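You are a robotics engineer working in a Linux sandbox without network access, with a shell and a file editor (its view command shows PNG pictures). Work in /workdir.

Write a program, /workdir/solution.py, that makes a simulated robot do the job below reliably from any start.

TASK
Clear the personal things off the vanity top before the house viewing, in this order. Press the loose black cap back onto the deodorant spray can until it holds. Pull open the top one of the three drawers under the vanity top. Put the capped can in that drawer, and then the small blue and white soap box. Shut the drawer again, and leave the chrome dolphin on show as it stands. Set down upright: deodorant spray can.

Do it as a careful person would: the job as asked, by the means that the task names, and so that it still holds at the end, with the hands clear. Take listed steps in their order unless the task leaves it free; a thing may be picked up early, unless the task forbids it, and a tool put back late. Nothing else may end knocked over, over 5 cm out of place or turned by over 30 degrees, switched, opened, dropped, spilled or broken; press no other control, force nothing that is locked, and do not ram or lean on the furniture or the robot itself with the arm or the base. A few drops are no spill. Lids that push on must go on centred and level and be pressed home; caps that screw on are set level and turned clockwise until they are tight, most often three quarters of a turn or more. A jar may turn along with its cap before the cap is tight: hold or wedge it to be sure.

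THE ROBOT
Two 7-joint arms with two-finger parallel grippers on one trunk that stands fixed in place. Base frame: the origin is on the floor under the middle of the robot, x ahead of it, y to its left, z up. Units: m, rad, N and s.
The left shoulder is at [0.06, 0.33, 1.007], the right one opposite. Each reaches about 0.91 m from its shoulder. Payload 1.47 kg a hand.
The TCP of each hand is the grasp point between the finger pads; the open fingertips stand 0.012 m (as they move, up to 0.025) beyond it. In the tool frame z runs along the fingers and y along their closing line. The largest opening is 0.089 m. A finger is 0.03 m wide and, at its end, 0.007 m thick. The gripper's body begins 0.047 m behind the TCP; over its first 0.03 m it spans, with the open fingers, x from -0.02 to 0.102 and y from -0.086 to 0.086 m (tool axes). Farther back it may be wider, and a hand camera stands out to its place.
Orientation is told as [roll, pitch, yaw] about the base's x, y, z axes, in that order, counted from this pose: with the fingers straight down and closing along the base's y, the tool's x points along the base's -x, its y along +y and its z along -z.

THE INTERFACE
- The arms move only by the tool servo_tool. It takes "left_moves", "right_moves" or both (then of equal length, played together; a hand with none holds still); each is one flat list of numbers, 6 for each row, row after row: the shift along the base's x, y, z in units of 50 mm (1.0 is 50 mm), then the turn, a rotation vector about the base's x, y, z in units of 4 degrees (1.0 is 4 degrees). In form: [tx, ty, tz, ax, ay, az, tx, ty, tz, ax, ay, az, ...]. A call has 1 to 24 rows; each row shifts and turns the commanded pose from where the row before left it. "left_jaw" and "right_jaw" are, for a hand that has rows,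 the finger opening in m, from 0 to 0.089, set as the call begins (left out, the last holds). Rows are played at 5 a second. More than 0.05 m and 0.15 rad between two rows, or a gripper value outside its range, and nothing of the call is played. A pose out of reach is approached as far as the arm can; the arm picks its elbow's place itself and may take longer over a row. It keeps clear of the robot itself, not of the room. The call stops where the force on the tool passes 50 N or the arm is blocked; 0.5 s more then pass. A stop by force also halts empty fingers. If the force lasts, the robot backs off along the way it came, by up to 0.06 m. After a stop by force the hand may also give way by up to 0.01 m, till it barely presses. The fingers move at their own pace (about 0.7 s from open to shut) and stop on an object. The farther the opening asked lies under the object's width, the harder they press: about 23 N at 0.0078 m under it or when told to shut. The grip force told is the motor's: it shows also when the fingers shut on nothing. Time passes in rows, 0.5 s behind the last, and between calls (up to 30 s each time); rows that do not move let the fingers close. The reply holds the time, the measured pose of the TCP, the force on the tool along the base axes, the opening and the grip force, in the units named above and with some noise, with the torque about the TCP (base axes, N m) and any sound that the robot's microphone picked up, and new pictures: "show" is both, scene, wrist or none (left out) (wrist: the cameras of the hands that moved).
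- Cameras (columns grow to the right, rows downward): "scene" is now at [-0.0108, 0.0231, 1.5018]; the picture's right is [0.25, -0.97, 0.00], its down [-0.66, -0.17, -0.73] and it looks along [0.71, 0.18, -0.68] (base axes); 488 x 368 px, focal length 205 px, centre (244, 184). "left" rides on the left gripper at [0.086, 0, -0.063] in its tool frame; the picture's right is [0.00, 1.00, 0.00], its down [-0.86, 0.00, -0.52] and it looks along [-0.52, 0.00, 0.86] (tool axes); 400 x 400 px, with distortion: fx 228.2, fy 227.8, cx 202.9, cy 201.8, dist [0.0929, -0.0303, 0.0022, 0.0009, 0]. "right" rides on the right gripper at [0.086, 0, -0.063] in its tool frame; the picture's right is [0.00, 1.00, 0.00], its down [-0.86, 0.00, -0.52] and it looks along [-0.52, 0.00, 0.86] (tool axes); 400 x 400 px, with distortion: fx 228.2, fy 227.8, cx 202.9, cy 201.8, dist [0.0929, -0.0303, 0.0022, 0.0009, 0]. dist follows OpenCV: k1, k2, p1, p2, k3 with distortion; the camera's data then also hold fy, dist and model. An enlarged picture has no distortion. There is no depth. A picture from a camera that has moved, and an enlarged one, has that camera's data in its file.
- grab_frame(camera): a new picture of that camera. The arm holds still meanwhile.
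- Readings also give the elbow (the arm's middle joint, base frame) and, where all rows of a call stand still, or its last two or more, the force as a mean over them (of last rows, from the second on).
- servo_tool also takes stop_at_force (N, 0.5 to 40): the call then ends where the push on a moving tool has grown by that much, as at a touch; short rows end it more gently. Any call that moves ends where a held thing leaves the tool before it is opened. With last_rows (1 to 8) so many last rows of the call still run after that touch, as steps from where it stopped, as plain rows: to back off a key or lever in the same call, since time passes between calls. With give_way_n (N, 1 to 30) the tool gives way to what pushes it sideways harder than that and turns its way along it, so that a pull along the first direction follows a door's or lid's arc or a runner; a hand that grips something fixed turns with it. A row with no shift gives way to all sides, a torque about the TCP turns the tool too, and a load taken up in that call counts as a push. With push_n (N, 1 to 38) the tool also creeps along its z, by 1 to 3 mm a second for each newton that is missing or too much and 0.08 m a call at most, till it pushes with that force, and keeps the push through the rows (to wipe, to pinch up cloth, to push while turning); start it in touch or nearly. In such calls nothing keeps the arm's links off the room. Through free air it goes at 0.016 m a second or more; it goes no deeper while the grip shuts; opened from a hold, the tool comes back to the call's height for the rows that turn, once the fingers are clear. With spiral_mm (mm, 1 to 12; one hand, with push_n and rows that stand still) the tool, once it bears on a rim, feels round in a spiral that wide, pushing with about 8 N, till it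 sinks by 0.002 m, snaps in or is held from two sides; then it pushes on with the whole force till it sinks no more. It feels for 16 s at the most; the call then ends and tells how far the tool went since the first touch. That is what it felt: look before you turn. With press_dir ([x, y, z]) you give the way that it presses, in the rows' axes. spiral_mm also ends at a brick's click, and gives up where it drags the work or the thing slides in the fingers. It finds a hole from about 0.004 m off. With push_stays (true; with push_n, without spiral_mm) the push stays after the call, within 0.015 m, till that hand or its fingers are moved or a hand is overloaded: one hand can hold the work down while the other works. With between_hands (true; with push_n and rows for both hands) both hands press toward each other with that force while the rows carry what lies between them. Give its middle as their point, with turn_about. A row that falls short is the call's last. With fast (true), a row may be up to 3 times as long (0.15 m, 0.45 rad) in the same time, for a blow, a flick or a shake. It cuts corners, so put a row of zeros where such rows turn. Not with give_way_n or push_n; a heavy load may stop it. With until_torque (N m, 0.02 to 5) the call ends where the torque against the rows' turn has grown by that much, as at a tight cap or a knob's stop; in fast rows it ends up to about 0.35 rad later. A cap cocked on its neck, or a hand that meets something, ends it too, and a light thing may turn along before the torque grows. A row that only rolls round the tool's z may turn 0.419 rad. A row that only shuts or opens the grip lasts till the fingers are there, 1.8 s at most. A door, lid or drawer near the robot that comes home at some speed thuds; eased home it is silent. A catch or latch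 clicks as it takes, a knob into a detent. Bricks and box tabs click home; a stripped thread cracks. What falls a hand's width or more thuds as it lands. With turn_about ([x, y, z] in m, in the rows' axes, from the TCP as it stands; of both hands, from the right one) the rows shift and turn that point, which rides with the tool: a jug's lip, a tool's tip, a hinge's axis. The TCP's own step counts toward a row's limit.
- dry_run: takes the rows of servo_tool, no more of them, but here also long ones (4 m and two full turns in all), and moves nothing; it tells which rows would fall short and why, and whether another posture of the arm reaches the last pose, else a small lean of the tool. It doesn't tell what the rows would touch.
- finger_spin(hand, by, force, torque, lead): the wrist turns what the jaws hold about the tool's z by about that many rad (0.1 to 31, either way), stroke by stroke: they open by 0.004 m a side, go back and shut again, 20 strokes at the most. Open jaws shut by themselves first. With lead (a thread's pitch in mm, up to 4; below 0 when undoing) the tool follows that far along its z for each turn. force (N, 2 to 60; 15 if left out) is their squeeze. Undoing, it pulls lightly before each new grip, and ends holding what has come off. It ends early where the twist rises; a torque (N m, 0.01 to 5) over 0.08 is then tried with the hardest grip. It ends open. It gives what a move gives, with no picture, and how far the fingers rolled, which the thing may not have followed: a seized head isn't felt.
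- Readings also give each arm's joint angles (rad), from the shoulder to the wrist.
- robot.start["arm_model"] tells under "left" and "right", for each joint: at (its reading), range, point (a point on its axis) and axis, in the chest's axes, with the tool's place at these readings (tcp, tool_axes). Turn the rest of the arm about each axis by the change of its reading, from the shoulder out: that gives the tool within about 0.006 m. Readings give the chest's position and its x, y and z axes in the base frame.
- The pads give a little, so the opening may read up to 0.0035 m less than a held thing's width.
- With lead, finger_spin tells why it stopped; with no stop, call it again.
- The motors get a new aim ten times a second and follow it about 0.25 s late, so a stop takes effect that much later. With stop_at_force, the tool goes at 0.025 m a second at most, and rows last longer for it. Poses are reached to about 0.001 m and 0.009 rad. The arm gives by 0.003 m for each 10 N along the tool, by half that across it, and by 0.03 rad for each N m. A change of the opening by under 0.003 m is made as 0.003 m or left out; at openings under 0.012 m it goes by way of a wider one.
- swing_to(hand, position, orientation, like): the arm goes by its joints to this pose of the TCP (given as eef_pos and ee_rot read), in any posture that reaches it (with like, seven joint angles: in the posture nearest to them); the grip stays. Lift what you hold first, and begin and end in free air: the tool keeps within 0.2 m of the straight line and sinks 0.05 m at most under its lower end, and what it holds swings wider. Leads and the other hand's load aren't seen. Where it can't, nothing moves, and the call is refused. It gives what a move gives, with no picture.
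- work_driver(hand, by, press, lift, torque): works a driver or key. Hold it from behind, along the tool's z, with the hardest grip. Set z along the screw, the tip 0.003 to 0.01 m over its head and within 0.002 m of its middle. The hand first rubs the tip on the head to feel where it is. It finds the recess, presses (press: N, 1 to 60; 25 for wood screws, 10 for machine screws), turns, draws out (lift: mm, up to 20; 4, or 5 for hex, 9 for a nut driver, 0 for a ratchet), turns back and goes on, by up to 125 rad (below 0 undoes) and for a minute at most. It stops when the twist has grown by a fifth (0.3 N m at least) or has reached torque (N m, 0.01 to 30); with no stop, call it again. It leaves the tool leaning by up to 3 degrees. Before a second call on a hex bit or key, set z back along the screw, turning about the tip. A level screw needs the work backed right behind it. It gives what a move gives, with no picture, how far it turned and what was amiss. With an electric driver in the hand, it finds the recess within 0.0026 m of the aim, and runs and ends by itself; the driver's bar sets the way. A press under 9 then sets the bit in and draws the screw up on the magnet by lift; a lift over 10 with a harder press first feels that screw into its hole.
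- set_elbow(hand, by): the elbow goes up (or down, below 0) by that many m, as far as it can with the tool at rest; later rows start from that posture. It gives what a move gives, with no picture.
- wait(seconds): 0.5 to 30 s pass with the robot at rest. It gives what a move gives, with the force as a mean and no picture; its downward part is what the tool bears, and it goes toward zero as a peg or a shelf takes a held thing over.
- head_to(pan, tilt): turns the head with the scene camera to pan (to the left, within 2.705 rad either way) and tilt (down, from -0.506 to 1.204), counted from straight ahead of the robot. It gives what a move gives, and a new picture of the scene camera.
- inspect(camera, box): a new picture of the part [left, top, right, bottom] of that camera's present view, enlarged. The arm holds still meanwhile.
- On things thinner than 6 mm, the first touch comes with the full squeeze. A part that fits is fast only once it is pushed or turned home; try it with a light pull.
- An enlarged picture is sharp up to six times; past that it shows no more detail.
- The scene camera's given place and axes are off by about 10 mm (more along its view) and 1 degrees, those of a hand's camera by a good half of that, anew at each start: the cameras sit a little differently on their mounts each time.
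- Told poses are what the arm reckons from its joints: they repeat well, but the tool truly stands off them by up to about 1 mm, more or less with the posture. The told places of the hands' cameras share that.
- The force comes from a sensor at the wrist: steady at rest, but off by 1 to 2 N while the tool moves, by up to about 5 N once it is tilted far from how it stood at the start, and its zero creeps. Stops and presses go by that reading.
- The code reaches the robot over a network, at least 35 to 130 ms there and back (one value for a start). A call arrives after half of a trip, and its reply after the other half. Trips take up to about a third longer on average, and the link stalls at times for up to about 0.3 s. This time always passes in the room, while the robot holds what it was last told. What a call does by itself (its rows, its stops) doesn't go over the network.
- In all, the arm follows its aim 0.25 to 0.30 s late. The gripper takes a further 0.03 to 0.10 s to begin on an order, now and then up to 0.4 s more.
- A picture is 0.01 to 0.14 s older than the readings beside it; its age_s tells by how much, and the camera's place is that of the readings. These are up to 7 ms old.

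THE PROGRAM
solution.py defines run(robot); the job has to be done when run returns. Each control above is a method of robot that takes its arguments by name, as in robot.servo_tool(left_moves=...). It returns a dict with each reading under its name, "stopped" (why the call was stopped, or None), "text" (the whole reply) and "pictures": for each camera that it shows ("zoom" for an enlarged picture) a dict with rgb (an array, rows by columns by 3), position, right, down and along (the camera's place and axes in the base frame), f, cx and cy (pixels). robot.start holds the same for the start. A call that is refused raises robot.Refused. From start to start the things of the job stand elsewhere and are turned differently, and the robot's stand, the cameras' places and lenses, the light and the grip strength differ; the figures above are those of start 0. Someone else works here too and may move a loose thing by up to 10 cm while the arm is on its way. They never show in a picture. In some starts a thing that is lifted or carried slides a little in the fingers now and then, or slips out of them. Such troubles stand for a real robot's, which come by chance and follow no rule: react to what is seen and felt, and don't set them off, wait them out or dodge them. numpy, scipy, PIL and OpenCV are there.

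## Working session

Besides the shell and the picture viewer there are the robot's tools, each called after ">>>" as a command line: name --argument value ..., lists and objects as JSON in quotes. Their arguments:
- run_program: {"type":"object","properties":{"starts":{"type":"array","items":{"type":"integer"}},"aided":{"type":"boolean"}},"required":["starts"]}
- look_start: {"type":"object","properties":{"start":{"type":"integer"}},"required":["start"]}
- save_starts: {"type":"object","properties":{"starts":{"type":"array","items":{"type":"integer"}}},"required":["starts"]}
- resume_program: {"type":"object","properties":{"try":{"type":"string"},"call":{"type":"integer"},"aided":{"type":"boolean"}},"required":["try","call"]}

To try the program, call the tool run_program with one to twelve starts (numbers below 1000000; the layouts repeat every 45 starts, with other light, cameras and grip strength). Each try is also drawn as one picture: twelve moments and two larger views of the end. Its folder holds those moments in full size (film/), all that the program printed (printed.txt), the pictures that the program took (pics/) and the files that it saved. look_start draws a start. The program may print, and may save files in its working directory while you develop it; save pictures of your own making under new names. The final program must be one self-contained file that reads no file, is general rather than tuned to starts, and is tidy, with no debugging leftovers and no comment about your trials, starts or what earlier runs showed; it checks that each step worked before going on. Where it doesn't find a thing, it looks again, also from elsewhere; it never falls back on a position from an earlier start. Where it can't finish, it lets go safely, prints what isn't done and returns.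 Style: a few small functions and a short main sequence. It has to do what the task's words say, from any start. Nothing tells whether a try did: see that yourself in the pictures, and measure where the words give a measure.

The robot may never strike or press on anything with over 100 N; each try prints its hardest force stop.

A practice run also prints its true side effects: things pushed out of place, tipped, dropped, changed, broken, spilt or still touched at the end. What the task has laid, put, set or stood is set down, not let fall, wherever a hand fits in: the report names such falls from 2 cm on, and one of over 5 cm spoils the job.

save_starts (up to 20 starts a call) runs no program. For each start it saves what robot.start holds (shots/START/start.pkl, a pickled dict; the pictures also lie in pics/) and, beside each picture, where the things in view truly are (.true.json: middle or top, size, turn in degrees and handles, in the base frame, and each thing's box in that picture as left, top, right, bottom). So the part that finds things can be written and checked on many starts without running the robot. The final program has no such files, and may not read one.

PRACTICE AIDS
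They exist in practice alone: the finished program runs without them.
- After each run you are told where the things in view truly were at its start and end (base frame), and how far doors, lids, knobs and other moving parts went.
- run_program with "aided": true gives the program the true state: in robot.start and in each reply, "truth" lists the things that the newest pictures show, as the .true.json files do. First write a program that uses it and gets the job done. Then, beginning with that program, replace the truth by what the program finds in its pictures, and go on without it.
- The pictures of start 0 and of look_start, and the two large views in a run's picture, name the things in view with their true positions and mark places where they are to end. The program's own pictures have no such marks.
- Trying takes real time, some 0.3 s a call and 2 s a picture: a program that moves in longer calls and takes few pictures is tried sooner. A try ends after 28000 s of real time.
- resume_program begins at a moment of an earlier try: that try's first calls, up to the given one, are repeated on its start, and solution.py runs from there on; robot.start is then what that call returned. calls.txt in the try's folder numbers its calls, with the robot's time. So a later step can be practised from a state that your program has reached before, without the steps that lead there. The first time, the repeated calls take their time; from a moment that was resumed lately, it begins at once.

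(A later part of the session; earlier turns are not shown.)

```bash
cd /workdir && export OMP_NUM_THREADS=1 OPENBLAS_NUM_THREADS=1; for s in 135 146; do echo == $s; grep -A30 -m1 "drag soap" runs/036_start$s/notes.txt | grep -v "dolphin" | cut -c1-130; done; python - <<'E'
import re,glob,collections,numpy as np
D=collections.defaultdict(list)
for f in glob.glob('runs/03[56]_start*/notes.txt'):
    for l in open(f):
        m=re.match(r'\d+ (#\d+) (examine|track) (.*) -> (.*?) \[(.*?)\] (\S+) (\S+) (?:err \[(.*?)\])?',l)
        if m and m[8]:
            z=float(m[5].split()[2]);D[m[2],m[4],'in' if z<.8 else 'top'].append((float(m[7]),np.hypot(*map(float,m[8].split())),f[5:17]+m[1]))
for k,v in sorted(D.items()):
    s=np.array([x[:2] for x in v]);print(k,len(v),'score',np.percentile(s[:,0],[0,5,50]).round(2),v[s[:,0].argmin()][2],'err',np.percentile(s[:,1],[50,95,100]).round(1),v[s[:,1].argmax()][2])
E
```

```text
== 135
282 drag soap box ('left', 0.6, [0.8])
316 #36 track soap box -> soap box [0.22  0.076 0.85 ] 1.0 0.83 err [-0. -1.] tilt 0
326 lower -0.0006 [-0.1  0.4 -0.6]
331 push 7 [array([ 2.1, -4.4,  8.3])]
336 push 7 [array([ 3.1, -3. ,  6.7])]
356 #38 examine capped can -> capped can [-0.153 -0.103  0.596] 1.0 0.8 err [-1.  1.] tilt 0
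367 #41 examine soap box -> soap box [0.184 0.093 0.85 ] 1.0 0.78 err [ 0. -1.] tilt 0
367 carry soap box None
367 carry soap box None
367 drag soap box ('left', 0.6, [0.8])
403 #43 track soap box -> soap box [0.183 0.093 0.85 ] 1.0 0.82 err [-1. -1.] tilt 0
413 lower -0.0004 [ 0.2  0.4 -0.4]
418 push 7 [array([ 0.4, -0.3,  0.3])]
422 push 7 [array([ 4.2, -2.2,  7.2])]
442 #45 examine capped can -> capped can [-0.154 -0.103  0.596] 1.0 0.8 err [-1.  1.] tilt 0
454 #48 examine soap box -> soap box [0.179 0.093 0.85 ] 1.0 0.77 err [ 0. -1.] tilt 0
454 carry soap box None
454 carry soap box None
454 drag soap box ('right', 0.7, [1.0])
481 #50 track soap box -> soap box [0.179 0.094 0.85 ] 1.0 0.85 err [ 0. -0.] tilt 0
490 lower -0.0004 [-0.1  0.3 -0.4]
496 push 7 [array([ 0. , -2.8,  6.2])]
501 push 7 [array([-1.8, -4.3,  7.5])]
507 push 7 [array([ 0.7, -2.4,  6.7])]
512 push 7 [array([-0.5, -1. ,  7.7])]
514 push 7 [array([-0.2, -1.6,  7.5])]
530 #52 examine capped can -> capped can [-0.154 -0.103  0.596] 1.0 0.8 err [-1.  1.] tilt 0
543 #55 examine soap box -> soap box [ 0.059 -0.351  0.85 ] 1.0 0.72 err [0. 1.] tilt 0
== 146
323 drag soap box ('right', 0.6, [1.15])
349 #36 track soap box -> soap box [0.241 0.032 0.85 ] 1.0 0.84 err [1. 0.] tilt 0
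359 lower -0.0006 [ 0.2  0.2 -0.6]
364 push 7 [array([0.5, 0.2, 6.9])]
370 push 7 [array([ 0.4, -0.4, -0.4])]
372 push 7 [array([ 3.4, -3.3,  7.1])]
385 #38 examine capped can -> capped can [-0.135 -0.103  0.596] 1.0 0.83 err [-0.  1.] tilt 0
396 #41 examine soap box -> soap box [0.166 0.092 0.85 ] 1.0 0.83 err [1. 0.] tilt 0
396 carry soap box None
396 carry soap box None
396 drag soap box ('right', 0.6, [1.0])
422 #43 track soap box -> soap box [0.166 0.092 0.85 ] 1.0 0.87 err [1. 0.] tilt 0
431 lower -0.0006 [ 0.2  0.4 -0.6]
437 push 7 [array([ 0.1, -0.4, -0.3])]
440 push 7 [array([ 2.5, -2.8,  6.4])]
451 #45 examine capped can -> capped can [-0.135 -0.103  0.596] 1.0 0.84 err [-0.  1.] tilt 0
462 #48 examine soap box -> soap box [0.163 0.093 0.85 ] 1.0 0.83 err [1. 1.] tilt 0
462 carry soap box None
462 carry soap box None
462 drag soap box ('right', 0.7, [1.0])
489 #50 track soap box -> soap box [0.163 0.092 0.85 ] 1.0 0.88 err [ 1. -0.] tilt 0
499 lower -0.0006 [ 0.3  0.7 -0.6]
504 push 7 [array([1.1, 1.5, 6.5])]
510 push 7 [array([ 0.9, -0.2,  6.8])]
515 push 7 [array([ 0.7, -0.9,  6.8])]
521 push 7 [array([1. , 0.1, 7. ])]
522 push 7 [array([ 0.9, -0.1,  5.9])]
538 #52 examine capped can -> capped can [-0.135 -0.103  0.596] 1.0 0.84 err [0. 1.] tilt 0
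550 #55 examine soap box -> soap box [ 0.062 -0.358  0.85 ] 1.0 0.8 err [0. 2.] tilt 0
('examine', 'can', 'top') 32 score [0.64 0.67 0.7 ] 035_start97/#6 err [2.2 4.7 7.8] 035_start132#6
('examine', 'cap', 'top') 3 score [0.85 0.86 0.94] 035_start104#17 err [4.5 5.3 5.4] 035_start104#65
('examine', 'capped can', 'in') 96 score [0.69 0.77 0.81] 035_start130#30 err [1.  3.2 7.1] 035_start130#30
('examine', 'capped can', 'top') 49 score [0.74 0.76 0.81] 035_start130#37 err [2.  3.8 4.2] 035_start132#16
('examine', 'soap box', 'in') 24 score [0.78 0.78 0.82] 036_start154#41 err [1.  2.2 3.2] 035_start104#115
('examine', 'soap box', 'top') 126 score [0.67 0.69 0.79] 035_start104#53 err [1.4 3.6 5. ] 035_start103#7
('track', 'can', 'top') 29 score [0.58 0.59 0.78] 035_start112#13 err [  1.    4.1 344.4] 035_start91/#12
('track', 'cap', 'top') 95 score [0.62 0.77 0.89] 036_start152#12 err [  1.    3.2 174.4] 035_start104#22
('track', 'capped can', 'in') 24 score [0.54 0.54 0.8 ] 036_start150#27 err [364.  472.2 493.7] 035_start112#28
('track', 'capped can', 'top') 100 score [0.   0.   0.84] 036_start154#13 err [  1.    2.2 291.3] 035_start130#33
('track', 'soap box', 'in') 24 score [0.41 0.58 0.75] 035_start134#38 err [307.6 456.4 477.1] 036_start146#59
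('track', 'soap box', 'top') 113 score [0.41 0.67 0.82] 035_start134#38 err [  1.    2.2 311.5] 035_start123#38
```

>>> run_program --starts '[200,201,203,204,205,206,207,208,209,211,212,215]' --aided true

```text
start 200: the program ran to its end; ended at 854 s after 288 calls; force stops 0; side effects: deodorant tipped; picture: runs/037_start200/film.png
truly, at the start (base frame, m): deodorant can middle [0.753, 0.155, 0.927], turned -24.0 degrees; vanity top drawer middle [0.693, 0.01, 0.638], slid to 0.0 (shut 0.0, open 0.293); soap box middle [0.6, -0.139, 0.867], turned 85.0 degrees; lid middle [0.68, -0.2, 0.871], turned 180.0 degrees
truly, at the end (base frame, m): deodorant can middle [0.652, 0.189, 0.927], turned -178.0 degrees; vanity top drawer middle [0.693, 0.01, 0.638], slid to 0.0 (shut 0.0, open 0.293); soap box middle [0.6, -0.139, 0.867], turned 85.0 degrees; chrome dolphin middle [0.734, -0.37, 0.918], turned 180.0 degrees
truly, parts that move: vanity top drawer slides from 0 (shut) to 293 (open) mm: 0 at the start, 0 to 0 on the way, 0 at the end; side basin cold tap turns from 0 (shut) to 90 (open) degrees: 0 at the start, 0 to 0 on the way, 0 at the end; side basin hot tap turns from 0 (shut) to 90 (open) degrees: 0 at the start, 0 to 0 on the way, 0 at the end
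 trouble 111.8 #14 the can is no longer where it was
 trouble 264.9 #31 not found: can
 STOP 468.8 stopped in row 18 (left hand): the held thing left the tool; the commanded pose is now the measured one
 trouble 468.8 #51 the can slipped out of the fingers
 trouble 720.4 #81 a move fell short
 STOP 729.7 stopped in row 14 (right hand): the held thing left the tool; the commanded pose is now the measured one
 trouble 729.7 #81 the cap slipped out of the fingers
 trouble 821.8 #99 not found: can
Not done (not found: can): cap the can, open the drawer, put the can in, put the soap box in
 t 854.1 pics 100 real 1699

start 201: the program ran to its end; ended at 551 s after 218 calls; force stops 0; side effects: none; picture: runs/037_start201/film.png
truly, at the start (base frame, m): deodorant can middle [0.629, 0.043, 0.927], turned -69.0 degrees; vanity top drawer middle [0.743, 0.06, 0.638], slid to 0.0 (shut 0.0, open 0.293); soap box middle [0.799, 0.044, 0.867], turned -60.0 degrees
truly, at the end (base frame, m): deodorant can middle [0.704, -0.043, 0.673], turned -142.0 degrees; vanity top drawer middle [0.743, 0.06, 0.638], slid to 0.0 (shut 0.0, open 0.293); soap box middle [0.766, 0.142, 0.613], turned 85.0 degrees
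truly, parts that move: vanity top drawer slides from 0 (shut) to 293 (open) mm: 0 at the start, 0 to 273.5 on the way, 0 at the end; side basin cold tap turns from 0 (shut) to 90 (open) degrees: 0 at the start, 0 to 0 on the way, 0 at the end; vanity middle drawer slides from 0 (shut) to 293 (open) mm: 0 at the start, 0 to 0 on the way, 0 at the end
 STOP 430.9 stopped in row 21 (left hand): the held thing left the tool; the commanded pose is now the measured one
 trouble 430.9 #38 the soap box slipped out of the fingers
 t 550.9 pics 43 real 1103

start 203: the program ran to its end; ended at 573 s after 231 calls; force stops 0; side effects: none; picture: runs/037_start203/film.png
truly, at the start (base frame, m): deodorant can middle [0.814, 0.017, 0.927], turned 33.0 degrees; vanity top drawer middle [0.743, 0.06, 0.638], slid to 0.0 (shut 0.0, open 0.293); soap box middle [0.796, 0.219, 0.867], turned -140.0 degrees
truly, at the end (base frame, m): deodorant can middle [0.702, -0.044, 0.673], turned -57.0 degrees; vanity top drawer middle [0.743, 0.06, 0.638], slid to 0.0 (shut 0.0, open 0.293); soap box middle [0.742, 0.138, 0.613], turned -75.0 degrees
truly, parts that move: vanity top drawer slides from 0 (shut) to 293 (open) mm: 0 at the start, 0 to 273.6 on the way, 0 at the end; side basin cold tap turns from 0 (shut) to 90 (open) degrees: 0 at the start, 0 to 0 on the way, 0 at the end; vanity middle drawer slides from 0 (shut) to 293 (open) mm: 0 at the start, 0 to 0 on the way, 0 at the end; side basin right door turns from 0 (shut) to 100 (open) degrees: 0 at the start, 0 to 0 on the way, 0 at the end
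 t 573.2 pics 43 real 1103

start 204: the program ran to its end; ended at 517 s after 206 calls; force stops 0; side effects: none; picture: runs/037_start204/film.png
truly, at the start (base frame, m): deodorant can middle [0.649, -0.221, 0.927], turned -69.0 degrees; vanity top drawer middle [0.693, 0.06, 0.638], slid to 0.0 (shut 0.0, open 0.293); soap box middle [0.679, 0.046, 0.867], turned 169.0 degrees
truly, at the end (base frame, m): deodorant can middle [0.653, -0.044, 0.673], turned 22.0 degrees; vanity top drawer middle [0.693, 0.06, 0.638], slid to -0.0 (shut 0.0, open 0.293); soap box middle [0.712, 0.135, 0.613], turned -150.0 degrees
truly, parts that move: vanity top drawer slides from 0 (shut) to 293 (open) mm: 0 at the start, 0 to 274.8 on the way, -0 at the end; vanity middle drawer slides from 0 (shut) to 293 (open) mm: 0 at the start, 0 to 0 on the way, 0 at the end; side basin right door turns from 0 (shut) to 100 (open) degrees: 0 at the start, 0 to 0 on the way, 0 at the end; side basin cold tap turns from 0 (shut) to 90 (open) degrees: 0 at the start, 0 to 0 on the way, 0 at the end
 t 516.9 pics 43 real 1108

start 205: the program ran to its end; ended at 749 s after 309 calls; force stops 0; side effects: none; picture: runs/037_start205/film.png
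truly, at the start (base frame, m): deodorant can middle [0.632, -0.013, 0.927], turned -16.0 degrees; vanity top drawer middle [0.743, 0.01, 0.638], slid to 0.0 (shut 0.0, open 0.293); soap box middle [0.888, 0.069, 0.867], turned 117.0 degrees
truly, at the end (base frame, m): deodorant can middle [0.702, -0.096, 0.673], turned -76.0 degrees; vanity top drawer middle [0.743, 0.01, 0.638], slid to -0.0 (shut 0.0, open 0.293); soap box middle [0.743, 0.084, 0.613], turned 135.0 degrees
truly, parts that move: vanity top drawer slides from 0 (shut) to 293 (open) mm: 0 at the start, 0 to 275.9 on the way, -0 at the end; side basin cold tap turns from 0 (shut) to 90 (open) degrees: 0 at the start, 0 to 0 on the way, 0 at the end; vanity middle drawer slides from 0 (shut) to 293 (open) mm: 0 at the start, 0 to 0 on the way, 0 at the end; side basin right door turns from 0 (shut) to 100 (open) degrees: 0 at the start, 0 to 0 on the way, 0 at the end
 t 749.3 pics 64 real 1378

start 206: the program ran to its end; ended at 844 s after 343 calls; force stops 0; side effects: none; picture: runs/037_start206/film.png
truly, at the start (base frame, m): deodorant can middle [0.7, -0.013, 0.927], turned -58.0 degrees; vanity top drawer middle [0.743, 0.06, 0.638], slid to 0.0 (shut 0.0, open 0.293); soap box middle [0.887, 0.173, 0.867], turned 87.0 degrees
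truly, at the end (base frame, m): deodorant can middle [0.701, -0.043, 0.673], turned -133.0 degrees; vanity top drawer middle [0.743, 0.06, 0.638], slid to -0.0 (shut 0.0, open 0.293); soap box middle [0.761, 0.135, 0.613], turned 60.0 degrees
truly, parts that move: vanity top drawer slides from 0 (shut) to 293 (open) mm: 0 at the start, 0 to 275.8 on the way, -0 at the end; side basin cold tap turns from 0 (shut) to 90 (open) degrees: 0 at the start, 0 to 0 on the way, 0 at the end; vanity middle drawer slides from 0 (shut) to 293 (open) mm: 0 at the start, 0 to 0 on the way, 0 at the end; side basin right door turns from 0 (shut) to 100 (open) degrees: 0 at the start, 0 to 0 on the way, 0 at the end
 trouble 577.5 #50 the fingers did not meet the soap box
 t 843.8 pics 71 real 1445

start 207: the program ran to its end; ended at 628 s after 253 calls; force stops 0; side effects: none; picture: runs/037_start207/film.png
truly, at the start (base frame, m): deodorant can middle [0.739, -0.056, 0.927], turned 93.0 degrees; vanity top drawer middle [0.793, 0.06, 0.638], slid to 0.0 (shut 0.0, open 0.293); soap box middle [0.89, 0.107, 0.867], turned 65.0 degrees
truly, at the end (base frame, m): deodorant can middle [0.775, -0.052, 0.673], turned 150.0 degrees; vanity top drawer middle [0.793, 0.06, 0.638], slid to -0.0 (shut 0.0, open 0.293); soap box middle [0.792, 0.135, 0.613], turned 104.0 degrees
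truly, parts that move: vanity top drawer slides from 0 (shut) to 293 (open) mm: 0 at the start, 0 to 272.1 on the way, -0 at the end; vanity middle drawer slides from 0 (shut) to 293 (open) mm: 0 at the start, 0 to 0 on the way, 0 at the end; side basin cold tap turns from 0 (shut) to 90 (open) degrees: 0 at the start, 0 to 0 on the way, 0 at the end; side basin right door turns from 0 (shut) to 100 (open) degrees: 0 at the start, 0 to 0 on the way, 0 at the end
 trouble 447.3 #45 the soap box is no longer where it was
 t 628.1 pics 59 real 1279

start 208: the program ran to its end; ended at 664 s after 258 calls; force stops 0; side effects: none; picture: runs/037_start208/film.png
truly, at the start (base frame, m): deodorant can middle [0.595, -0.658, 0.927], turned 82.0 degrees; vanity top drawer middle [0.532, -0.518, 0.638], slid to 0.0 (shut 0.0, open 0.293); soap box middle [0.743, -0.521, 0.867], turned 123.0 degrees; lid middle [0.375, -0.658, 0.871], turned 135.0 degrees
truly, at the end (base frame, m): vanity top drawer middle [0.532, -0.518, 0.638], slid to -0.0 (shut 0.0, open 0.293); soap box middle [0.503, -0.406, 0.867], turned 134.0 degrees
truly, parts that move: vanity top drawer slides from 0 (shut) to 293 (open) mm: 0 at the start, 0 to 153.2 on the way, -0 at the end; vanity middle drawer slides from 0 (shut) to 293 (open) mm: 0 at the start, 0 to 0 on the way, 0 at the end; side basin right door turns from 0 (shut) to 100 (open) degrees: 0 at the start, 0 to 0 on the way, 0 at the end; side basin cold tap turns from 0 (shut) to 90 (open) degrees: 0 at the start, 0 to 0 on the way, 0 at the end
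 trouble 455.2 #44 the hand does not fit into the drawer with the soap box
 trouble 527.8 #50 the hand does not fit into the drawer with the soap box
 trouble 590.0 #56 the hand does not fit into the drawer with the soap box
Not done (the hand does not fit into the drawer with the soap box): put the soap box in
 t 664.1 pics 58 real 1329

start 209: the program ran to its end; ended at 577 s after 218 calls; force stops 0; side effects: none; picture: runs/037_start209/film.png
truly, at the start (base frame, m): deodorant can middle [0.645, -0.18, 0.927], turned -88.0 degrees; vanity top drawer middle [0.743, 0.01, 0.638], slid to 0.0 (shut 0.0, open 0.293); soap box middle [0.658, -0.044, 0.867], turned 76.0 degrees
truly, at the end (base frame, m): deodorant can middle [0.701, -0.093, 0.673], turned -13.0 degrees; vanity top drawer middle [0.743, 0.01, 0.638], slid to -0.0 (shut 0.0, open 0.293); soap box middle [0.741, 0.087, 0.613], turned 120.0 degrees
truly, parts that move: vanity top drawer slides from 0 (shut) to 293 (open) mm: 0 at the start, 0 to 277.8 on the way, -0 at the end; side basin cold tap turns from 0 (shut) to 90 (open) degrees: 0 at the start, 0 to 0 on the way, 0 at the end; vanity middle drawer slides from 0 (shut) to 293 (open) mm: 0 at the start, 0 to 0 on the way, 0 at the end; side basin right door turns from 0 (shut) to 100 (open) degrees: 0 at the start, 0 to 0 on the way, 0 at the end
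 t 577.0 pics 48 real 1252

start 211: the program ran to its end; ended at 640 s after 257 calls; force stops 0; side effects: none; picture: runs/037_start211/film.png
truly, at the start (base frame, m): deodorant can middle [0.638, -0.003, 0.927], turned 109.0 degrees; vanity top drawer middle [0.693, 0.06, 0.638], slid to 0.0 (shut 0.0, open 0.293); soap box middle [0.877, 0.171, 0.867], turned -150.0 degrees
truly, at the end (base frame, m): deodorant can middle [0.652, -0.045, 0.673], turned 32.0 degrees; vanity top drawer middle [0.693, 0.06, 0.638], slid to -0.0 (shut 0.0, open 0.293); soap box middle [0.692, 0.136, 0.613], turned -76.0 degrees
truly, parts that move: vanity top drawer slides from 0 (shut) to 293 (open) mm: 0 at the start, 0 to 276.4 on the way, -0 at the end; vanity middle drawer slides from 0 (shut) to 293 (open) mm: 0 at the start, 0 to 0 on the way, 0 at the end; side basin hot tap turns from 0 (shut) to 90 (open) degrees: 0 at the start, 0 to 0 on the way, 0 at the end; side basin cold tap turns from 0 (shut) to 90 (open) degrees: 0 at the start, 0 to 0 on the way, 0 at the end; side basin right door turns from 0 (shut) to 100 (open) degrees: 0 at the start, 0 to 0 on the way, 0 at the end
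 trouble 412.9 #37 the soap box is no longer where it was
 t 640.3 pics 51 real 1242

start 212: the program ran to its end; ended at 1206 s after 497 calls; force stops 0; side effects: makeup brush was pushed out of place; picture: runs/037_start212/film.png
truly, at the start (base frame, m): deodorant can middle [0.633, 0.236, 0.927], turned 63.0 degrees; vanity top drawer middle [0.693, 0.06, 0.638], slid to 0.0 (shut 0.0, open 0.293); soap box middle [0.738, -0.028, 0.867], turned 27.0 degrees
truly, at the end (base frame, m): deodorant can middle [0.651, -0.072, 0.673], turned -55.0 degrees; vanity top drawer middle [0.693, 0.06, 0.638], slid to 0.0 (shut 0.0, open 0.293)
truly, parts that move: vanity top drawer slides from 0 (shut) to 293 (open) mm: 0 at the start, 0 to 273.8 on the way, 0 at the end; side basin cold tap turns from 0 (shut) to 90 (open) degrees: 0 at the start, 0 to 0 on the way, 0 at the end; vanity middle drawer slides from 0 (shut) to 293 (open) mm: 0 at the start, 0 to 0 on the way, 0 at the end; side basin right door turns from 0 (shut) to 100 (open) degrees: 0 at the start, 0 to 0 on the way, 0 at the end
 STOP 301.7 stopped in row 7 (left hand): the held thing left the tool; the commanded pose is now the measured one
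 trouble 301.7 #27 the capped can slipped out of the fingers
 STOP 435.4 stopped in row 3 (right hand): the held thing left the tool; the commanded pose is now the measured one
 trouble 435.4 #37 the capped can slipped out of the fingers
 STOP 673.8 stopped in row 3 (right hand): the held thing left the tool; the commanded pose is now the measured one
 trouble 673.8 #51 the capped can slipped out of the fingers
 STOP 911.5 stopped in row 8 (left hand): the held thing left the tool; the commanded pose is now the measured one
 trouble 911.5 #65 the capped can slipped out of the fingers
 STOP 1099.5 stopped in row 6 (right hand): the held thing left the tool; the commanded pose is now the measured one
 trouble 1099.5 #82 the soap box slipped out of the fingers
 t 1206.2 pics 87 real 1798

start 215: the program ran to its end; ended at 624 s after 250 calls; force stops 0; side effects: none; picture: runs/037_start215/film.png
truly, at the start (base frame, m): deodorant can middle [0.703, 0.049, 0.927], turned 128.0 degrees; vanity top drawer middle [0.743, 0.01, 0.638], slid to 0.0 (shut 0.0, open 0.293); soap box middle [0.822, 0.03, 0.867], turned -87.0 degrees
truly, at the end (base frame, m): deodorant can middle [0.698, -0.096, 0.673], turned 52.0 degrees; vanity top drawer middle [0.743, 0.01, 0.638], slid to -0.0 (shut 0.0, open 0.293); soap box middle [0.742, 0.084, 0.613], turned -46.0 degrees
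truly, parts that move: vanity top drawer slides from 0 (shut) to 293 (open) mm: 0 at the start, 0 to 277.6 on the way, -0 at the end; side basin cold tap turns from 0 (shut) to 90 (open) degrees: 0 at the start, 0 to 0 on the way, 0 at the end; vanity middle drawer slides from 0 (shut) to 293 (open) mm: 0 at the start, 0 to 0 on the way, 0 at the end; side basin right door turns from 0 (shut) to 100 (open) degrees: 0 at the start, 0 to 0 on the way, 0 at the end
 t 623.9 pics 50 real 1259
```

```bash
cd /workdir; ls; ls runs | tail -15; wc -l src/*.py; cat runs/037_start200/notes.txt | head -120
```

```text
__pycache__
aided_main.py
build.sh
cal0.py
cal1.py
dev.py
devtail.py
dol.npy
dolcan.json
dolphins.json
dolposes.pkl
drop_tail.py
e1.py
e2.py
e3.py
ed.py
endstate.py
ev1.py
ev2.py
ev3.py
ev4.py
ev5.py
ev6.py
ev7.py
ev8.py
ev9.py
exp_tail.py
final.py
fing.py
geo.py
lib0.py
ml.py
mm.py
mont.py
p0.txt
p1.txt
pics
resume_tail.py
runs
shots
solution.py
src
src_old1
src_old2
src_old3
src_old4
src_old5
src_old6
src_old7
src_try28
start0
stub_eyes.py
summ.py
t1.py
t10.py
t11.py
t12.py
t13.py
t14.py
t15.py
t16.py
t17.py
t18.py
t19.py
t2.py
t20.py
t21.py
t22.py
t23.py
t3.py
t4.py
t5.py
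t6.py
t7.py
t8.py
t9.py
tcap.py
tjob.py
tlean.py
tly.py
tplan.py
truthroom.py
tsoap.py
ttop.py
v
van.pkl
x1.py
x2.py
x3.py
x4.py
036_start152
036_start153
036_start154
037_start200
037_start201
037_start203
037_start204
037_start205
037_start206
037_start207
037_start208
037_start209
037_start211
037_start212
037_start215
  133 src/a_base.py
   88 src/b_arm.py
  151 src/c_room.py
  459 src/d_plan.py
   55 src/e_body.py
  136 src/f_eyes.py
  239 src/f_find.py
  166 src/f_see.py
  346 src/g_job.py
 1773 total
31 #6 examine can -> can [0.224 0.146 0.85 ] 1.0 0.66 err [ 2. -0.] tilt 0
31 #7 examine soap box -> soap box [ 0.068 -0.149  0.85 ] 1.0 0.77 err [-0. -2.] tilt 0
31 #8 examine cap -> cap [ 0.148 -0.21   0.85 ] 1.0 0.85 
31 #9 examine dolphin -> dolphin [ 0.2   -0.379  0.85 ] 1.0 0.62 
31 carry cap ('left', 1.0, [0.7, 0.7])
80 #10 track cap -> cap [ 0.148 -0.208  0.85 ] 1.0 0.88 err [ 0. -0.] tilt 0
84 #11 track cap -> cap [ 0.148 -0.208  0.85 ] 1.0 0.94 err [-0. -0.] tilt 0
87 #12 track cap -> cap [ 0.149 -0.209  0.85 ] 1.0 0.87 err [ 1. -1.] tilt 0
99 #13 track can -> can [0.222 0.147 0.85 ] 1.0 0.76 err [0. 0.] tilt 0
109 lower inf [-0.4 -0.2 -9.3]
112 FAILED the can is no longer where it was
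147 #14 track can -> cap [ 0.147 -0.208  0.851] 1.0 0 err [ -17. -321.] tilt 50
172 #18 examine soap box -> soap box [ 0.068 -0.149  0.85 ] 1.0 0.77 err [-0. -2.] tilt 0
172 #19 examine cap -> cap [ 0.172 -0.114  0.85 ] -0.0 0.83 
172 #20 examine dolphin -> dolphin [0.256 0.166 0.85 ] 1.0 0.59 
219 #23 examine soap box -> soap box [ 0.071 -0.146  0.85 ] 1.0 0.74 err [2. 1.] tilt 0
219 #24 examine cap -> cap [ 0.175 -0.111  0.85 ] -0.0 0.82 
219 #25 examine dolphin -> dolphin [0.319 0.197 0.85 ] 1.0 0.39 
265 #29 examine soap box -> soap box [ 0.067 -0.148  0.85 ] 1.0 0.8 err [-1. -1.] tilt 0
265 #30 examine cap -> cap [ 0.171 -0.114  0.85 ] -0.0 0.79 
265 #31 examine dolphin -> dolphin [0.302 0.218 0.85 ] 1.0 0.49 err [ 99. 597.] tilt 0
265 FAILED not found: can
307 #35 examine soap box -> soap box [ 0.068 -0.149  0.85 ] 1.0 0.77 err [-0. -2.] tilt 0
307 #36 examine cap -> cap [ 0.172 -0.114  0.85 ] -0.0 0.83 
307 #37 examine dolphin -> dolphin [0.256 0.166 0.85 ] 1.0 0.59 
352 #40 examine soap box -> soap box [ 0.07  -0.146  0.85 ] 1.0 0.73 err [2. 1.] tilt 0
352 #41 examine cap -> cap [ 0.174 -0.111  0.85 ] -0.0 0.82 
352 #42 examine dolphin -> dolphin [0.322 0.194 0.85 ] 1.0 0.4 
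398 #45 examine can -> can [0.255 0.167 0.85 ] -0.0 0.63 err [-33. -21.] tilt 90
398 #46 examine soap box -> soap box [ 0.068 -0.148  0.85 ] 1.0 0.8 err [-1. -1.] tilt 0
398 #47 examine cap -> cap [ 0.171 -0.113  0.85 ] -0.0 0.79 
398 #48 examine dolphin -> dolphin [ 0.2   -0.379  0.85 ] 1.0 0.56 err [-2. -1.] tilt 0
398 carry can ('left', 2.1, [0.37, -1.2])
452 #49 track can -> can [0.256 0.167 0.85 ] -0.0 0.65 err [-32. -20.] tilt 90
456 #50 track can -> can [0.256 0.167 0.85 ] -0.0 0.68 err [-32. -20.] tilt 90
460 #51 track can -> can [0.256 0.167 0.85 ] 0.0 0.67 err [-32. -20.] tilt 90
469 STOP stopped in row 18 (left hand): the held thing left the tool; the commanded pose is now the measured one
469 heard thud
469 FAILED the can slipped out of the fingers
484 #54 examine can -> can [0.153 0.181 0.85 ] -0.0 0.59 err [-38.   0.] tilt 90
484 #55 examine soap box -> soap box [ 0.068 -0.149  0.85 ] 1.0 0.77 err [-0. -1.] tilt 0
484 #56 examine cap -> cap [ 0.172 -0.114  0.85 ] -0.0 0.83 
484 #57 examine dolphin -> dolphin [ 0.199 -0.378  0.85 ] 1.0 0.62 
484 carry can ('left', 2.1, [0.37, -1.2])
537 #58 track can -> can [0.156 0.183 0.85 ] -0.0 0.69 err [-35.   3.] tilt 90
541 #59 track can -> can [0.156 0.183 0.85 ] -0.0 0.68 err [-35.   2.] tilt 90
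562 lower 0.0362 [ 0.5 -0.  36.2]
564 #60 track can -> can [0.12 0.18 0.85] 1.0 0 err [-71.  -1.] tilt 90
583 #64 examine soap box -> soap box [ 0.068 -0.148  0.85 ] 1.0 0.77 err [-0. -1.] tilt 0
583 #65 examine cap -> cap [ 0.172 -0.114  0.85 ] -0.0 0.83 
583 #66 examine dolphin -> dolphin [ 0.199 -0.378  0.85 ] 1.0 0.64 
622 #69 examine soap box -> soap box [ 0.07  -0.146  0.85 ] 1.0 0.73 err [2. 1.] tilt 0
622 #70 examine cap -> cap [ 0.174 -0.111  0.85 ] -0.0 0.81 
622 #71 examine dolphin -> dolphin [ 0.204 -0.377  0.85 ] 1.0 0.47 
659 #74 examine can -> can [0.134 0.227 0.85 ] 1.0 0.56 err [13. 47.] tilt 180
659 #75 examine soap box -> soap box [ 0.067 -0.148  0.85 ] 1.0 0.8 err [-1. -1.] tilt 0
659 #76 examine cap -> cap [ 0.171 -0.113  0.85 ] -0.0 0.79 
659 #77 examine dolphin -> dolphin [ 0.201 -0.379  0.85 ] 1.0 0.56 err [-1. -0.] tilt 0
693 #78 examine cap -> cap [ 0.172 -0.114  0.85 ] -0.0 0.87 err [ 3. -2.] tilt 90
693 carry cap ('right', 2.5, [0.52, -1.05])
701 #79 track cap -> cap [ 0.168 -0.113  0.85 ] -0.0 0.76 err [-1. -2.] tilt 90
704 #80 track cap -> cap [ 0.168 -0.112  0.85 ] -0.0 0.84 err [-1. -0.] tilt 90
708 #81 track cap -> cap [ 0.17  -0.113  0.85 ] -0.0 0.84 err [ 1. -1.] tilt 90
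720 REACH right hand out of reach, approached as far as the arm can row 12 (row 12: joint 7 at its end (1 is at the shoulder); short by 0.008 m and 0.087 rad)
720 FAILED a move fell short
730 STOP stopped in row 14 (right hand): the held thing left the tool; the commanded pose is now the measured one
730 FAILED the cap slipped out of the fingers
739 #85 examine soap box -> soap box [ 0.068 -0.149  0.85 ] 1.0 0.77 err [ 0. -1.] tilt 0
739 #86 examine cap -> cap [ 0.111 -0.016  0.85 ] -1.0 0.93 
739 #87 examine dolphin -> dolphin [ 0.199 -0.378  0.85 ] 1.0 0.63 
781 #91 examine soap box -> soap box [ 0.07  -0.147  0.85 ] 1.0 0.74 err [2. 0.] tilt 0
781 #92 examine cap -> cap [ 0.112 -0.015  0.85 ] -1.0 0.94 
781 #93 examine dolphin -> dolphin [ 0.204 -0.378  0.85 ] 1.0 0.46 
822 #97 examine soap box -> soap box [ 0.067 -0.148  0.85 ] 1.0 0.8 err [-1. -1.] tilt 0
822 #98 examine cap -> cap [ 0.109 -0.012  0.85 ] -1.0 0.94 
822 #99 examine dolphin -> dolphin [ 0.201 -0.379  0.85 ] 1.0 0.56 err [-1. -0.] tilt 0
822 FAILED not found: can
```

```bash
cd /workdir; cat src/g_job.py
```

```text
# ---------------------------------------------------------------- handling

Load = namedtuple("Load", "name hold")  # a held thing, and the tool's pose relative to it


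class Hands:
    """Moves one hand at a time and remembers the way that it came, to back out along it."""

    def __init__(self, robot):
        self.body, self.room = Body(robot), Room()
        self.plan, self.eyes = Planner(self.body.arms, self.room), Eyes(self.body, self.room)
        self.hand, self.load, self.way_in, self.way_carried = "right", None, [], []

    def pose(self):
        return self.body.pose(self.hand)

    def move(self, goal, step=0.03, **options):
        """A straight move; returns why it was stopped, if it was."""
        stopped = self.body.move(self.hand, goal, step, **options)
        if self.load and (self.body.width(self.hand) < 0.02 or "left the tool" in (stopped or "")):
            name, self.load, self.way_in, self.way_carried = self.load.name, None, [], []
            raise Slipped(f"the {name} slipped out of the fingers")
        return stopped

    def go(self, goal, step=0.03, slack=0.0, **options):
        """A straight move that must arrive; it may end at a touch only within the slack of the goal."""
        (self.way_carried if self.load else self.way_in).append(self.pose())
        stopped = self.move(goal, step, **options)
        if not stopped and 0.0015 < gap(self.pose(), goal) < 0.02:
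            stopped = self.move(goal, step, **options)
        if gap(self.pose(), goal) > (slack if stopped else 0.006):
            self.plan.snags[self.hand].append(self.body.joints(self.hand))
            raise Failed(stopped or "a move fell short")
        if stopped:
            self.move(self.pose() @ shift(z=-0.003))

    def lower(self, pose, above):
        """Sink from above the pose to the first touch; returns how far over the pose that came."""
        self.go(shift(z=above) @ pose, 0.01, stop_at_force=6)
        touched = self.move(shift(z=-0.01) @ pose, 0.003, stop_at_force=2.5)
        if touched and self.pose()[2, 3] > pose[2, 3] + 0.006:
            touched = self.move(shift(z=-0.01) @ pose, 0.003, stop_at_force=4)
        return self.pose()[2, 3] - pose[2, 3] if touched else np.inf

    def rise(self):
        self.way_in = []
        if self.pose()[2, 3] < FREE_Z - 0.01:
            self.move(at_height(self.pose(), FREE_Z))

    def swing(self, hand, q):
        for posture in self.plan.route(hand, self.body.joints(hand), q) if self.room.vanity is not None else [q]:
            self.body.swing(hand, posture)

    def park(self, hand):
        if self.body.joints(hand)[0] > -1.6:
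            self.swing(hand, np.r_[-1.9, FOLDED, self.body.joints(hand)[6]])

    def arrive(self, plan, jaw=OPEN):
        """Bring the plan's hand to its first pose, with the other arm out of the way."""
        if plan is None:
            raise Failed("no way to reach it was found")
        self.rise()
        self.hand = plan.hand
        self.park(HANDS[plan.hand == "left"])
        self.swing(plan.hand, plan.posture)
        self.body.grip(plan.hand, jaw)
        self.go(plan.poses["back"])

    def release(self, jaw):
        self.load, self.way_in, self.way_carried = None, [], []
        self.body.grip(self.hand, jaw)

    def back_out(self):
        """Put what is held back where it came from, and raise the hand the way that it went in."""
        way_in, load = self.way_in, self.load
        if load:
            pick, *way = self.way_carried
            for pose in way[::-1] + [shift(z=0.03) @ pick]:
                self.move(pose, 0.02, stop_at_force=10)
            self.move(shift(z=-0.01) @ pick, 0.003, stop_at_force=4)
            self.room.note(load.name, pick @ np.linalg.inv(load.hold))
            self.release(JAW[load.name])
        for pose in way_in[::-1]:
            self.move(pose, 0.02)
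        self.rise()

    def take(self, name, plan):
        """Close in on a thing, looking at it on the way, grip it and lift it."""
        hold = plan and np.linalg.inv(self.room.things[name]) @ plan.poses["pick"]
        self.arrive(plan)
        pick = self.eyes.track(self.hand, name) @ hold
        self.body.grip(self.hand, JAW[name])
        self.go(pick @ shift(z=-0.06), 0.02)
        self.go(self.eyes.track(self.hand, name) @ hold, 0.01, slack=0.005, stop_at_force=4)
        if gap(self.eyes.track(self.hand, name) @ hold, self.pose()) > 0.01:
            raise Failed(f"the {name} is not between the fingers")
        across = 2 * RADIUS if name in ROUND and abs(hold[2, 1]) < 0.5 else np.abs(hold[:3, 1]) @ SIZES[name]
        if abs(self.body.grip(self.hand, 0.0) + 0.002 - across) > 0.007:
            self.body.grip(self.hand, JAW[name])
            raise Failed(f"the fingers did not close on the {name}")
        self.load = Load(name, hold)
        del self.room.things[name]
        for pose in (shift(z=0.035) @ self.pose(), *plan.poses["way"][:-1]):
            if gap(pose, self.pose()) > 0.01:
                self.go(pose, 0.02)

    def set_on(self, plan, find_foot, slacks):
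        """Carry the load over the point that find_foot gives and lower it until it stands there.

        A load that has slid down in the fingers touches early: each try allows one of the slacks for that.
        """
        name, hold = self.load
        planned_foot = foot(name, plan.poses["place"] @ np.linalg.inv(hold))
        for slack in slacks:
            self.go(plan.poses["way"][-1], 0.025)
            place = shifted(plan.poses["place"], find_foot() - planned_foot)
            over = at_height(place, max(plan.poses["over"][2, 3], place[2, 3] + HOVER))
            self.go(over, 0.02)
            if self.lower(place, HOVER) < slack:
                return
            self.go(over, 0.02)
        raise Failed(f"the {name} did not come down where it should")

    def bring(self, name, plan):
        """Take a thing to the plan's goal and leave it there."""
        self.take(name, plan)
        goal = plan.poses["goal"]
        self.set_on(plan, lambda: (*foot(name, goal)[:2], FLOOR_Z if in_drawer(goal) else TOP_Z), [0.048])
        leave = self.pose() @ np.linalg.inv(plan.poses["place"]) @ plan.poses["leave"]
        self.release(JAW[name])
        self.room.note(name, goal)
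        self.move(leave, 0.02)
        self.move(shift(z=0.1) @ leave, 0.015)
        self.rise()

    def press(self, force, by=(0, 0, 0)):
        """Bear down with this force, draw the hand along if asked to, and take the weight off again."""
        count = int(1 + np.linalg.norm(by) / 0.005)
        rows = [np.zeros(6)] * 9 + [np.r_[by, 0, 0, 0] / count] * count
        self.body.play(self.hand, rows, push_n=force, press_dir=[0, 0, -1])
        self.body.play(self.hand, [(0, 0, force * 0.00025, 0, 0, 0)])

    def bear_on(self, name, plan, force):
        """Lay the shut fingertips on top of a thing, press on it and draw it along as planned."""
        hold = plan and np.linalg.inv(self.room.things[name]) @ plan.poses["touch"]
        self.arrive(plan)
        touch = self.eyes.track(self.hand, name) @ hold
        stroke = difference(plan.poses["touch"], plan.poses["end"])[0]
        self.plan.drags.append((middle(name, self.room.things[name]), unit(stroke)))
        self.body.grip(self.hand, 0.0)
        if self.lower(touch, 0.025) > 0.008 + 0.015 * rolling(name, self.room.things[name]) and name != "cap":
            raise Failed(f"the fingers did not meet the {name}")
        self.press(force, stroke)
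        self.move(shift(z=0.02) @ self.pose(), 0.02)
        self.move(plan.poses["leave"], 0.02)
        self.rise()

    def slide_drawer(self, target):
        """One stroke of the drawer toward the target; its last bit home goes by touch."""
        room, plan = self.room, self.plan.slide(target)
        self.arrive(plan, 0.06)
        self.go(plan.poses["grip"], 0.01, slack=0.012, stop_at_force=5)
        if not 0.012 < self.body.grip(self.hand, 0.0) < 0.036:
            self.body.grip(self.hand, 0.06)
            raise Failed("the fingers did not close on the drawer")
        first, stroke = self.pose(), room.pulled(plan.poses["grip"], plan.poses["end"])
        stroke = max(stroke, 0.012 - room.out)
        self.move(shift(*-stroke * room.vanity[:3, 0]) @ first, 0.01, give_way_n=5)
        if target == 0 and room.out + room.pulled(first, self.pose()) < 0.02:
            self.move(shift(*0.03 * room.vanity[:3, 0]) @ self.pose(), 0.0006, stop_at_force=5)
        room.slide_to(room.out + room.pulled(first, self.pose()))
        leave = self.pose() @ np.linalg.inv(plan.poses["end"]) @ plan.poses["leave"]
        self.release(0.06)
        self.move(leave, 0.02)
        self.rise()


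# ---------------------------------------------------------------- the job

class Job(Hands):
    """Each step looks first. It returns True once it sees its part done; else it does the next thing needed."""

    pressed_home, last_moved = False, None

    def survey(self, *enough):
        """Look over the top, from other sides too, until the dolphin and one set of things have been found."""
        room = self.room
        for k, (y, swerve) in enumerate(((-0.13, 0.0), (0.0, -0.6), (-0.25, 0.6))):
            self.arrive(self.plan.view(apply(room.vanity, (0.25, y, 0.92)), 0.5, room.ahead() + swerve, 0.85))
            if k == 0:
                room.forget_top()
            self.eyes.survey_top(self.hand)
            missing = min((set(names) - set(room.things) for names in enough), key=len)
            if not missing and "dolphin" in room.things:
                break
        if missing:
            raise Stuck("not found: " + ", ".join(missing))

    def look_closer(self, name, headings, tilt):
        """Examine a thing from close by, looking along whichever of the headings is handiest."""
        pose = self.room.things[name]
        self.arrive(cheapest(self.plan.view(middle(name, pose), 0.3, way, tilt) for way in headings))
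        self.eyes.examine(self.hand, name, pose, [name])

    def look_in_drawer(self, names):
        """Look into the drawer for the things that aren't on the top; at a fallen can also from the side."""
        room, left_at = self.room, self.room.things.get("capped can", np.eye(4))
        names = [name for name in names if name not in room.things or in_drawer(room.things[name])]
        for tilt in (0.55, 0.8):
            self.arrive(self.plan.view(apply(room.vanity, (-0.03, 0, FLOOR_Z)), 0.5, room.ahead(), tilt))
            for name in names:
                room.things.pop(name, None)
            self.eyes.survey_drawer(self.hand, names)
            names = [name for name in names if name not in room.things]
            if not names:
                break
        if gap(room.things.get("capped can", left_at), left_at) > 0.01:
            x, y, _ = room.place("capped can")
            across = heading((x + room.out - 0.05, y + np.copysign(0.1, y)))
            self.look_closer("capped can", [room.ahead() + across], 0.8)

    def look_at_drawers(self):
        self.arrive(self.plan.view(self.room.knob()[:3, 3], 0.4, self.room.ahead(), 0.75))

    def bring_near(self, name, direct=None):
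        """Set a thing down at a handier place on the top, unless the direct plan is as good; or draw it along."""
        pose = self.room.things[name]
        if name == "cap" and lying(pose):
            self.look_closer(name, [heading(way * pose[:3, 2]) for way in (1, -1)], 0.95)
        for stance in next_stances(name, self.room.things[name]):
            plan = self.plan.set_aside(name, stance)
            there = plan and gap(plan.poses["goal"], pose) < 0.03
            if direct and (there or not plan or plan.cost >= direct.cost):
                return self.bring(name, direct)
            if there and name == "soap box" and abs(plan.poses["goal"][:3, 0] @ pose[:3, 0]) > 0.95:
                raise Stuck("the hand does not fit into the drawer with the soap box")
            if plan and (name != "soap box" or plan.cost < 4):
                return self.bring(name, plan)
        if rolling(name, pose):
            return self.bear_on(name, self.plan.drag(name, *self.plan.rolling_strokes(name)), 5)
        if height(name, pose) > 0.1:
            raise Failed(f"the {name} is out of reach")
        self.bear_on(name, self.plan.drag(name, *self.plan.strokes(name)), 7)

    def find_drawers(self):
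        for hand in HANDS:
            self.eyes.look(hand)
            self.park(hand)
        self.eyes.spot_vanity()
        self.look_at_drawers()
        self.eyes.measure_vanity(self.hand)
        return True

    def cap_can(self):
        self.survey(("can", "cap"), ("capped can",))
        things = self.room.things
        if "capped can" in things and self.pressed_home:
            return True
        self.pressed_home = False
        if "capped can" in things:
            self.bear_on("capped can", self.plan.drag("capped can", np.zeros((1, 3)), np.zeros(1)), 30)
            self.pressed_home = True
            return False
        for name in ("can", "cap"):
            if not upright(things[name]):
                return self.bring_near(name)
        plan = self.plan.carry("cap", things["can"] @ shift(z=CAP_SEAT) @ TURNS, np.zeros(len(TURNS)), "can")
        if plan is None:
            self.last_moved = "cap" if self.last_moved == "can" or self.room.place("cap")[0] > 0.2 else "can"
            return self.bring_near(self.last_moved)
        return self.press_cap_on(plan)

    def press_cap_on(self, plan):
        """Set the cap on the can where the hand's camera sees it, and press until it is heard to snap."""
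        def seat():
            return apply(self.eyes.track(self.hand, "can", self.load), (0, 0, CAP_SEAT))

        self.take("cap", plan)
        self.body.heard = ""
        self.set_on(plan, seat, [0.006, 0.022])
        self.press(17)
        self.pressed_home = "snap" in self.body.heard
        self.release(JAW["cap"])
        self.room.note("capped can", self.room.things["can"])
        self.move(self.pose() @ shift(z=-0.07), 0.02)

    def open_drawer(self):
        if self.room.out > self.room.travel() - 0.012:
            return True
        self.slide_drawer(self.room.travel())

    def stow(self, *names):
        self.look_in_drawer(names)
        for name in names:
            pose = self.room.things.get(name)
            if pose is None or not in_drawer(pose):
                self.survey((name,))
            elif name == "soap box" or upright(pose):
                continue
            plan = self.plan.carry(name, *drawer_spots(self.room, name))
            if plan and (plan.cost < 5 or name in ROUND and upright(self.room.things[name])):
                return self.bring(name, plan)
            return self.bring_near(name, plan)
        return True

    def shut_drawer(self):
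        if self.room.out < 0.01:
            self.look_at_drawers()
            self.eyes.measure_drawer(self.hand)
            if self.room.out < 0.01:
                return True
        self.slide_drawer(0.0)

    def attempt(self, step, *arguments):
        """Repeat a step until it is done, backing out after any trouble. Returns why it is not done, or None."""
        patience = 8
        for _ in range(40):
            try:
                if step(*arguments):
                    return None
            except (Failed, self.body.robot.Refused) as trouble:
                with suppress(Failed):
                    self.back_out()
                self.rise()
                patience -= getattr(trouble, "weight", 1)
                if patience <= 0:
                    return str(trouble)
        return "no headway was made"


def run(robot):
    job = Job(robot)
    steps = [("find the drawers", job.find_drawers),
             ("cap the can", job.cap_can),
             ("open the drawer", job.open_drawer),
             ("put the can in", job.stow, "capped can"),
             ("put the soap box in", job.stow, "capped can", "soap box")]
    for done, (_, *step) in enumerate(steps):
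        if trouble := job.attempt(*step):
            print(f"Not done ({trouble}):", ", ".join(what for what, *_ in steps[done:]))
            break
    if job.room.out and (trouble := job.attempt(job.shut_drawer)):
        print(f"Not done ({trouble}): shut the drawer")
    job.rise()
```

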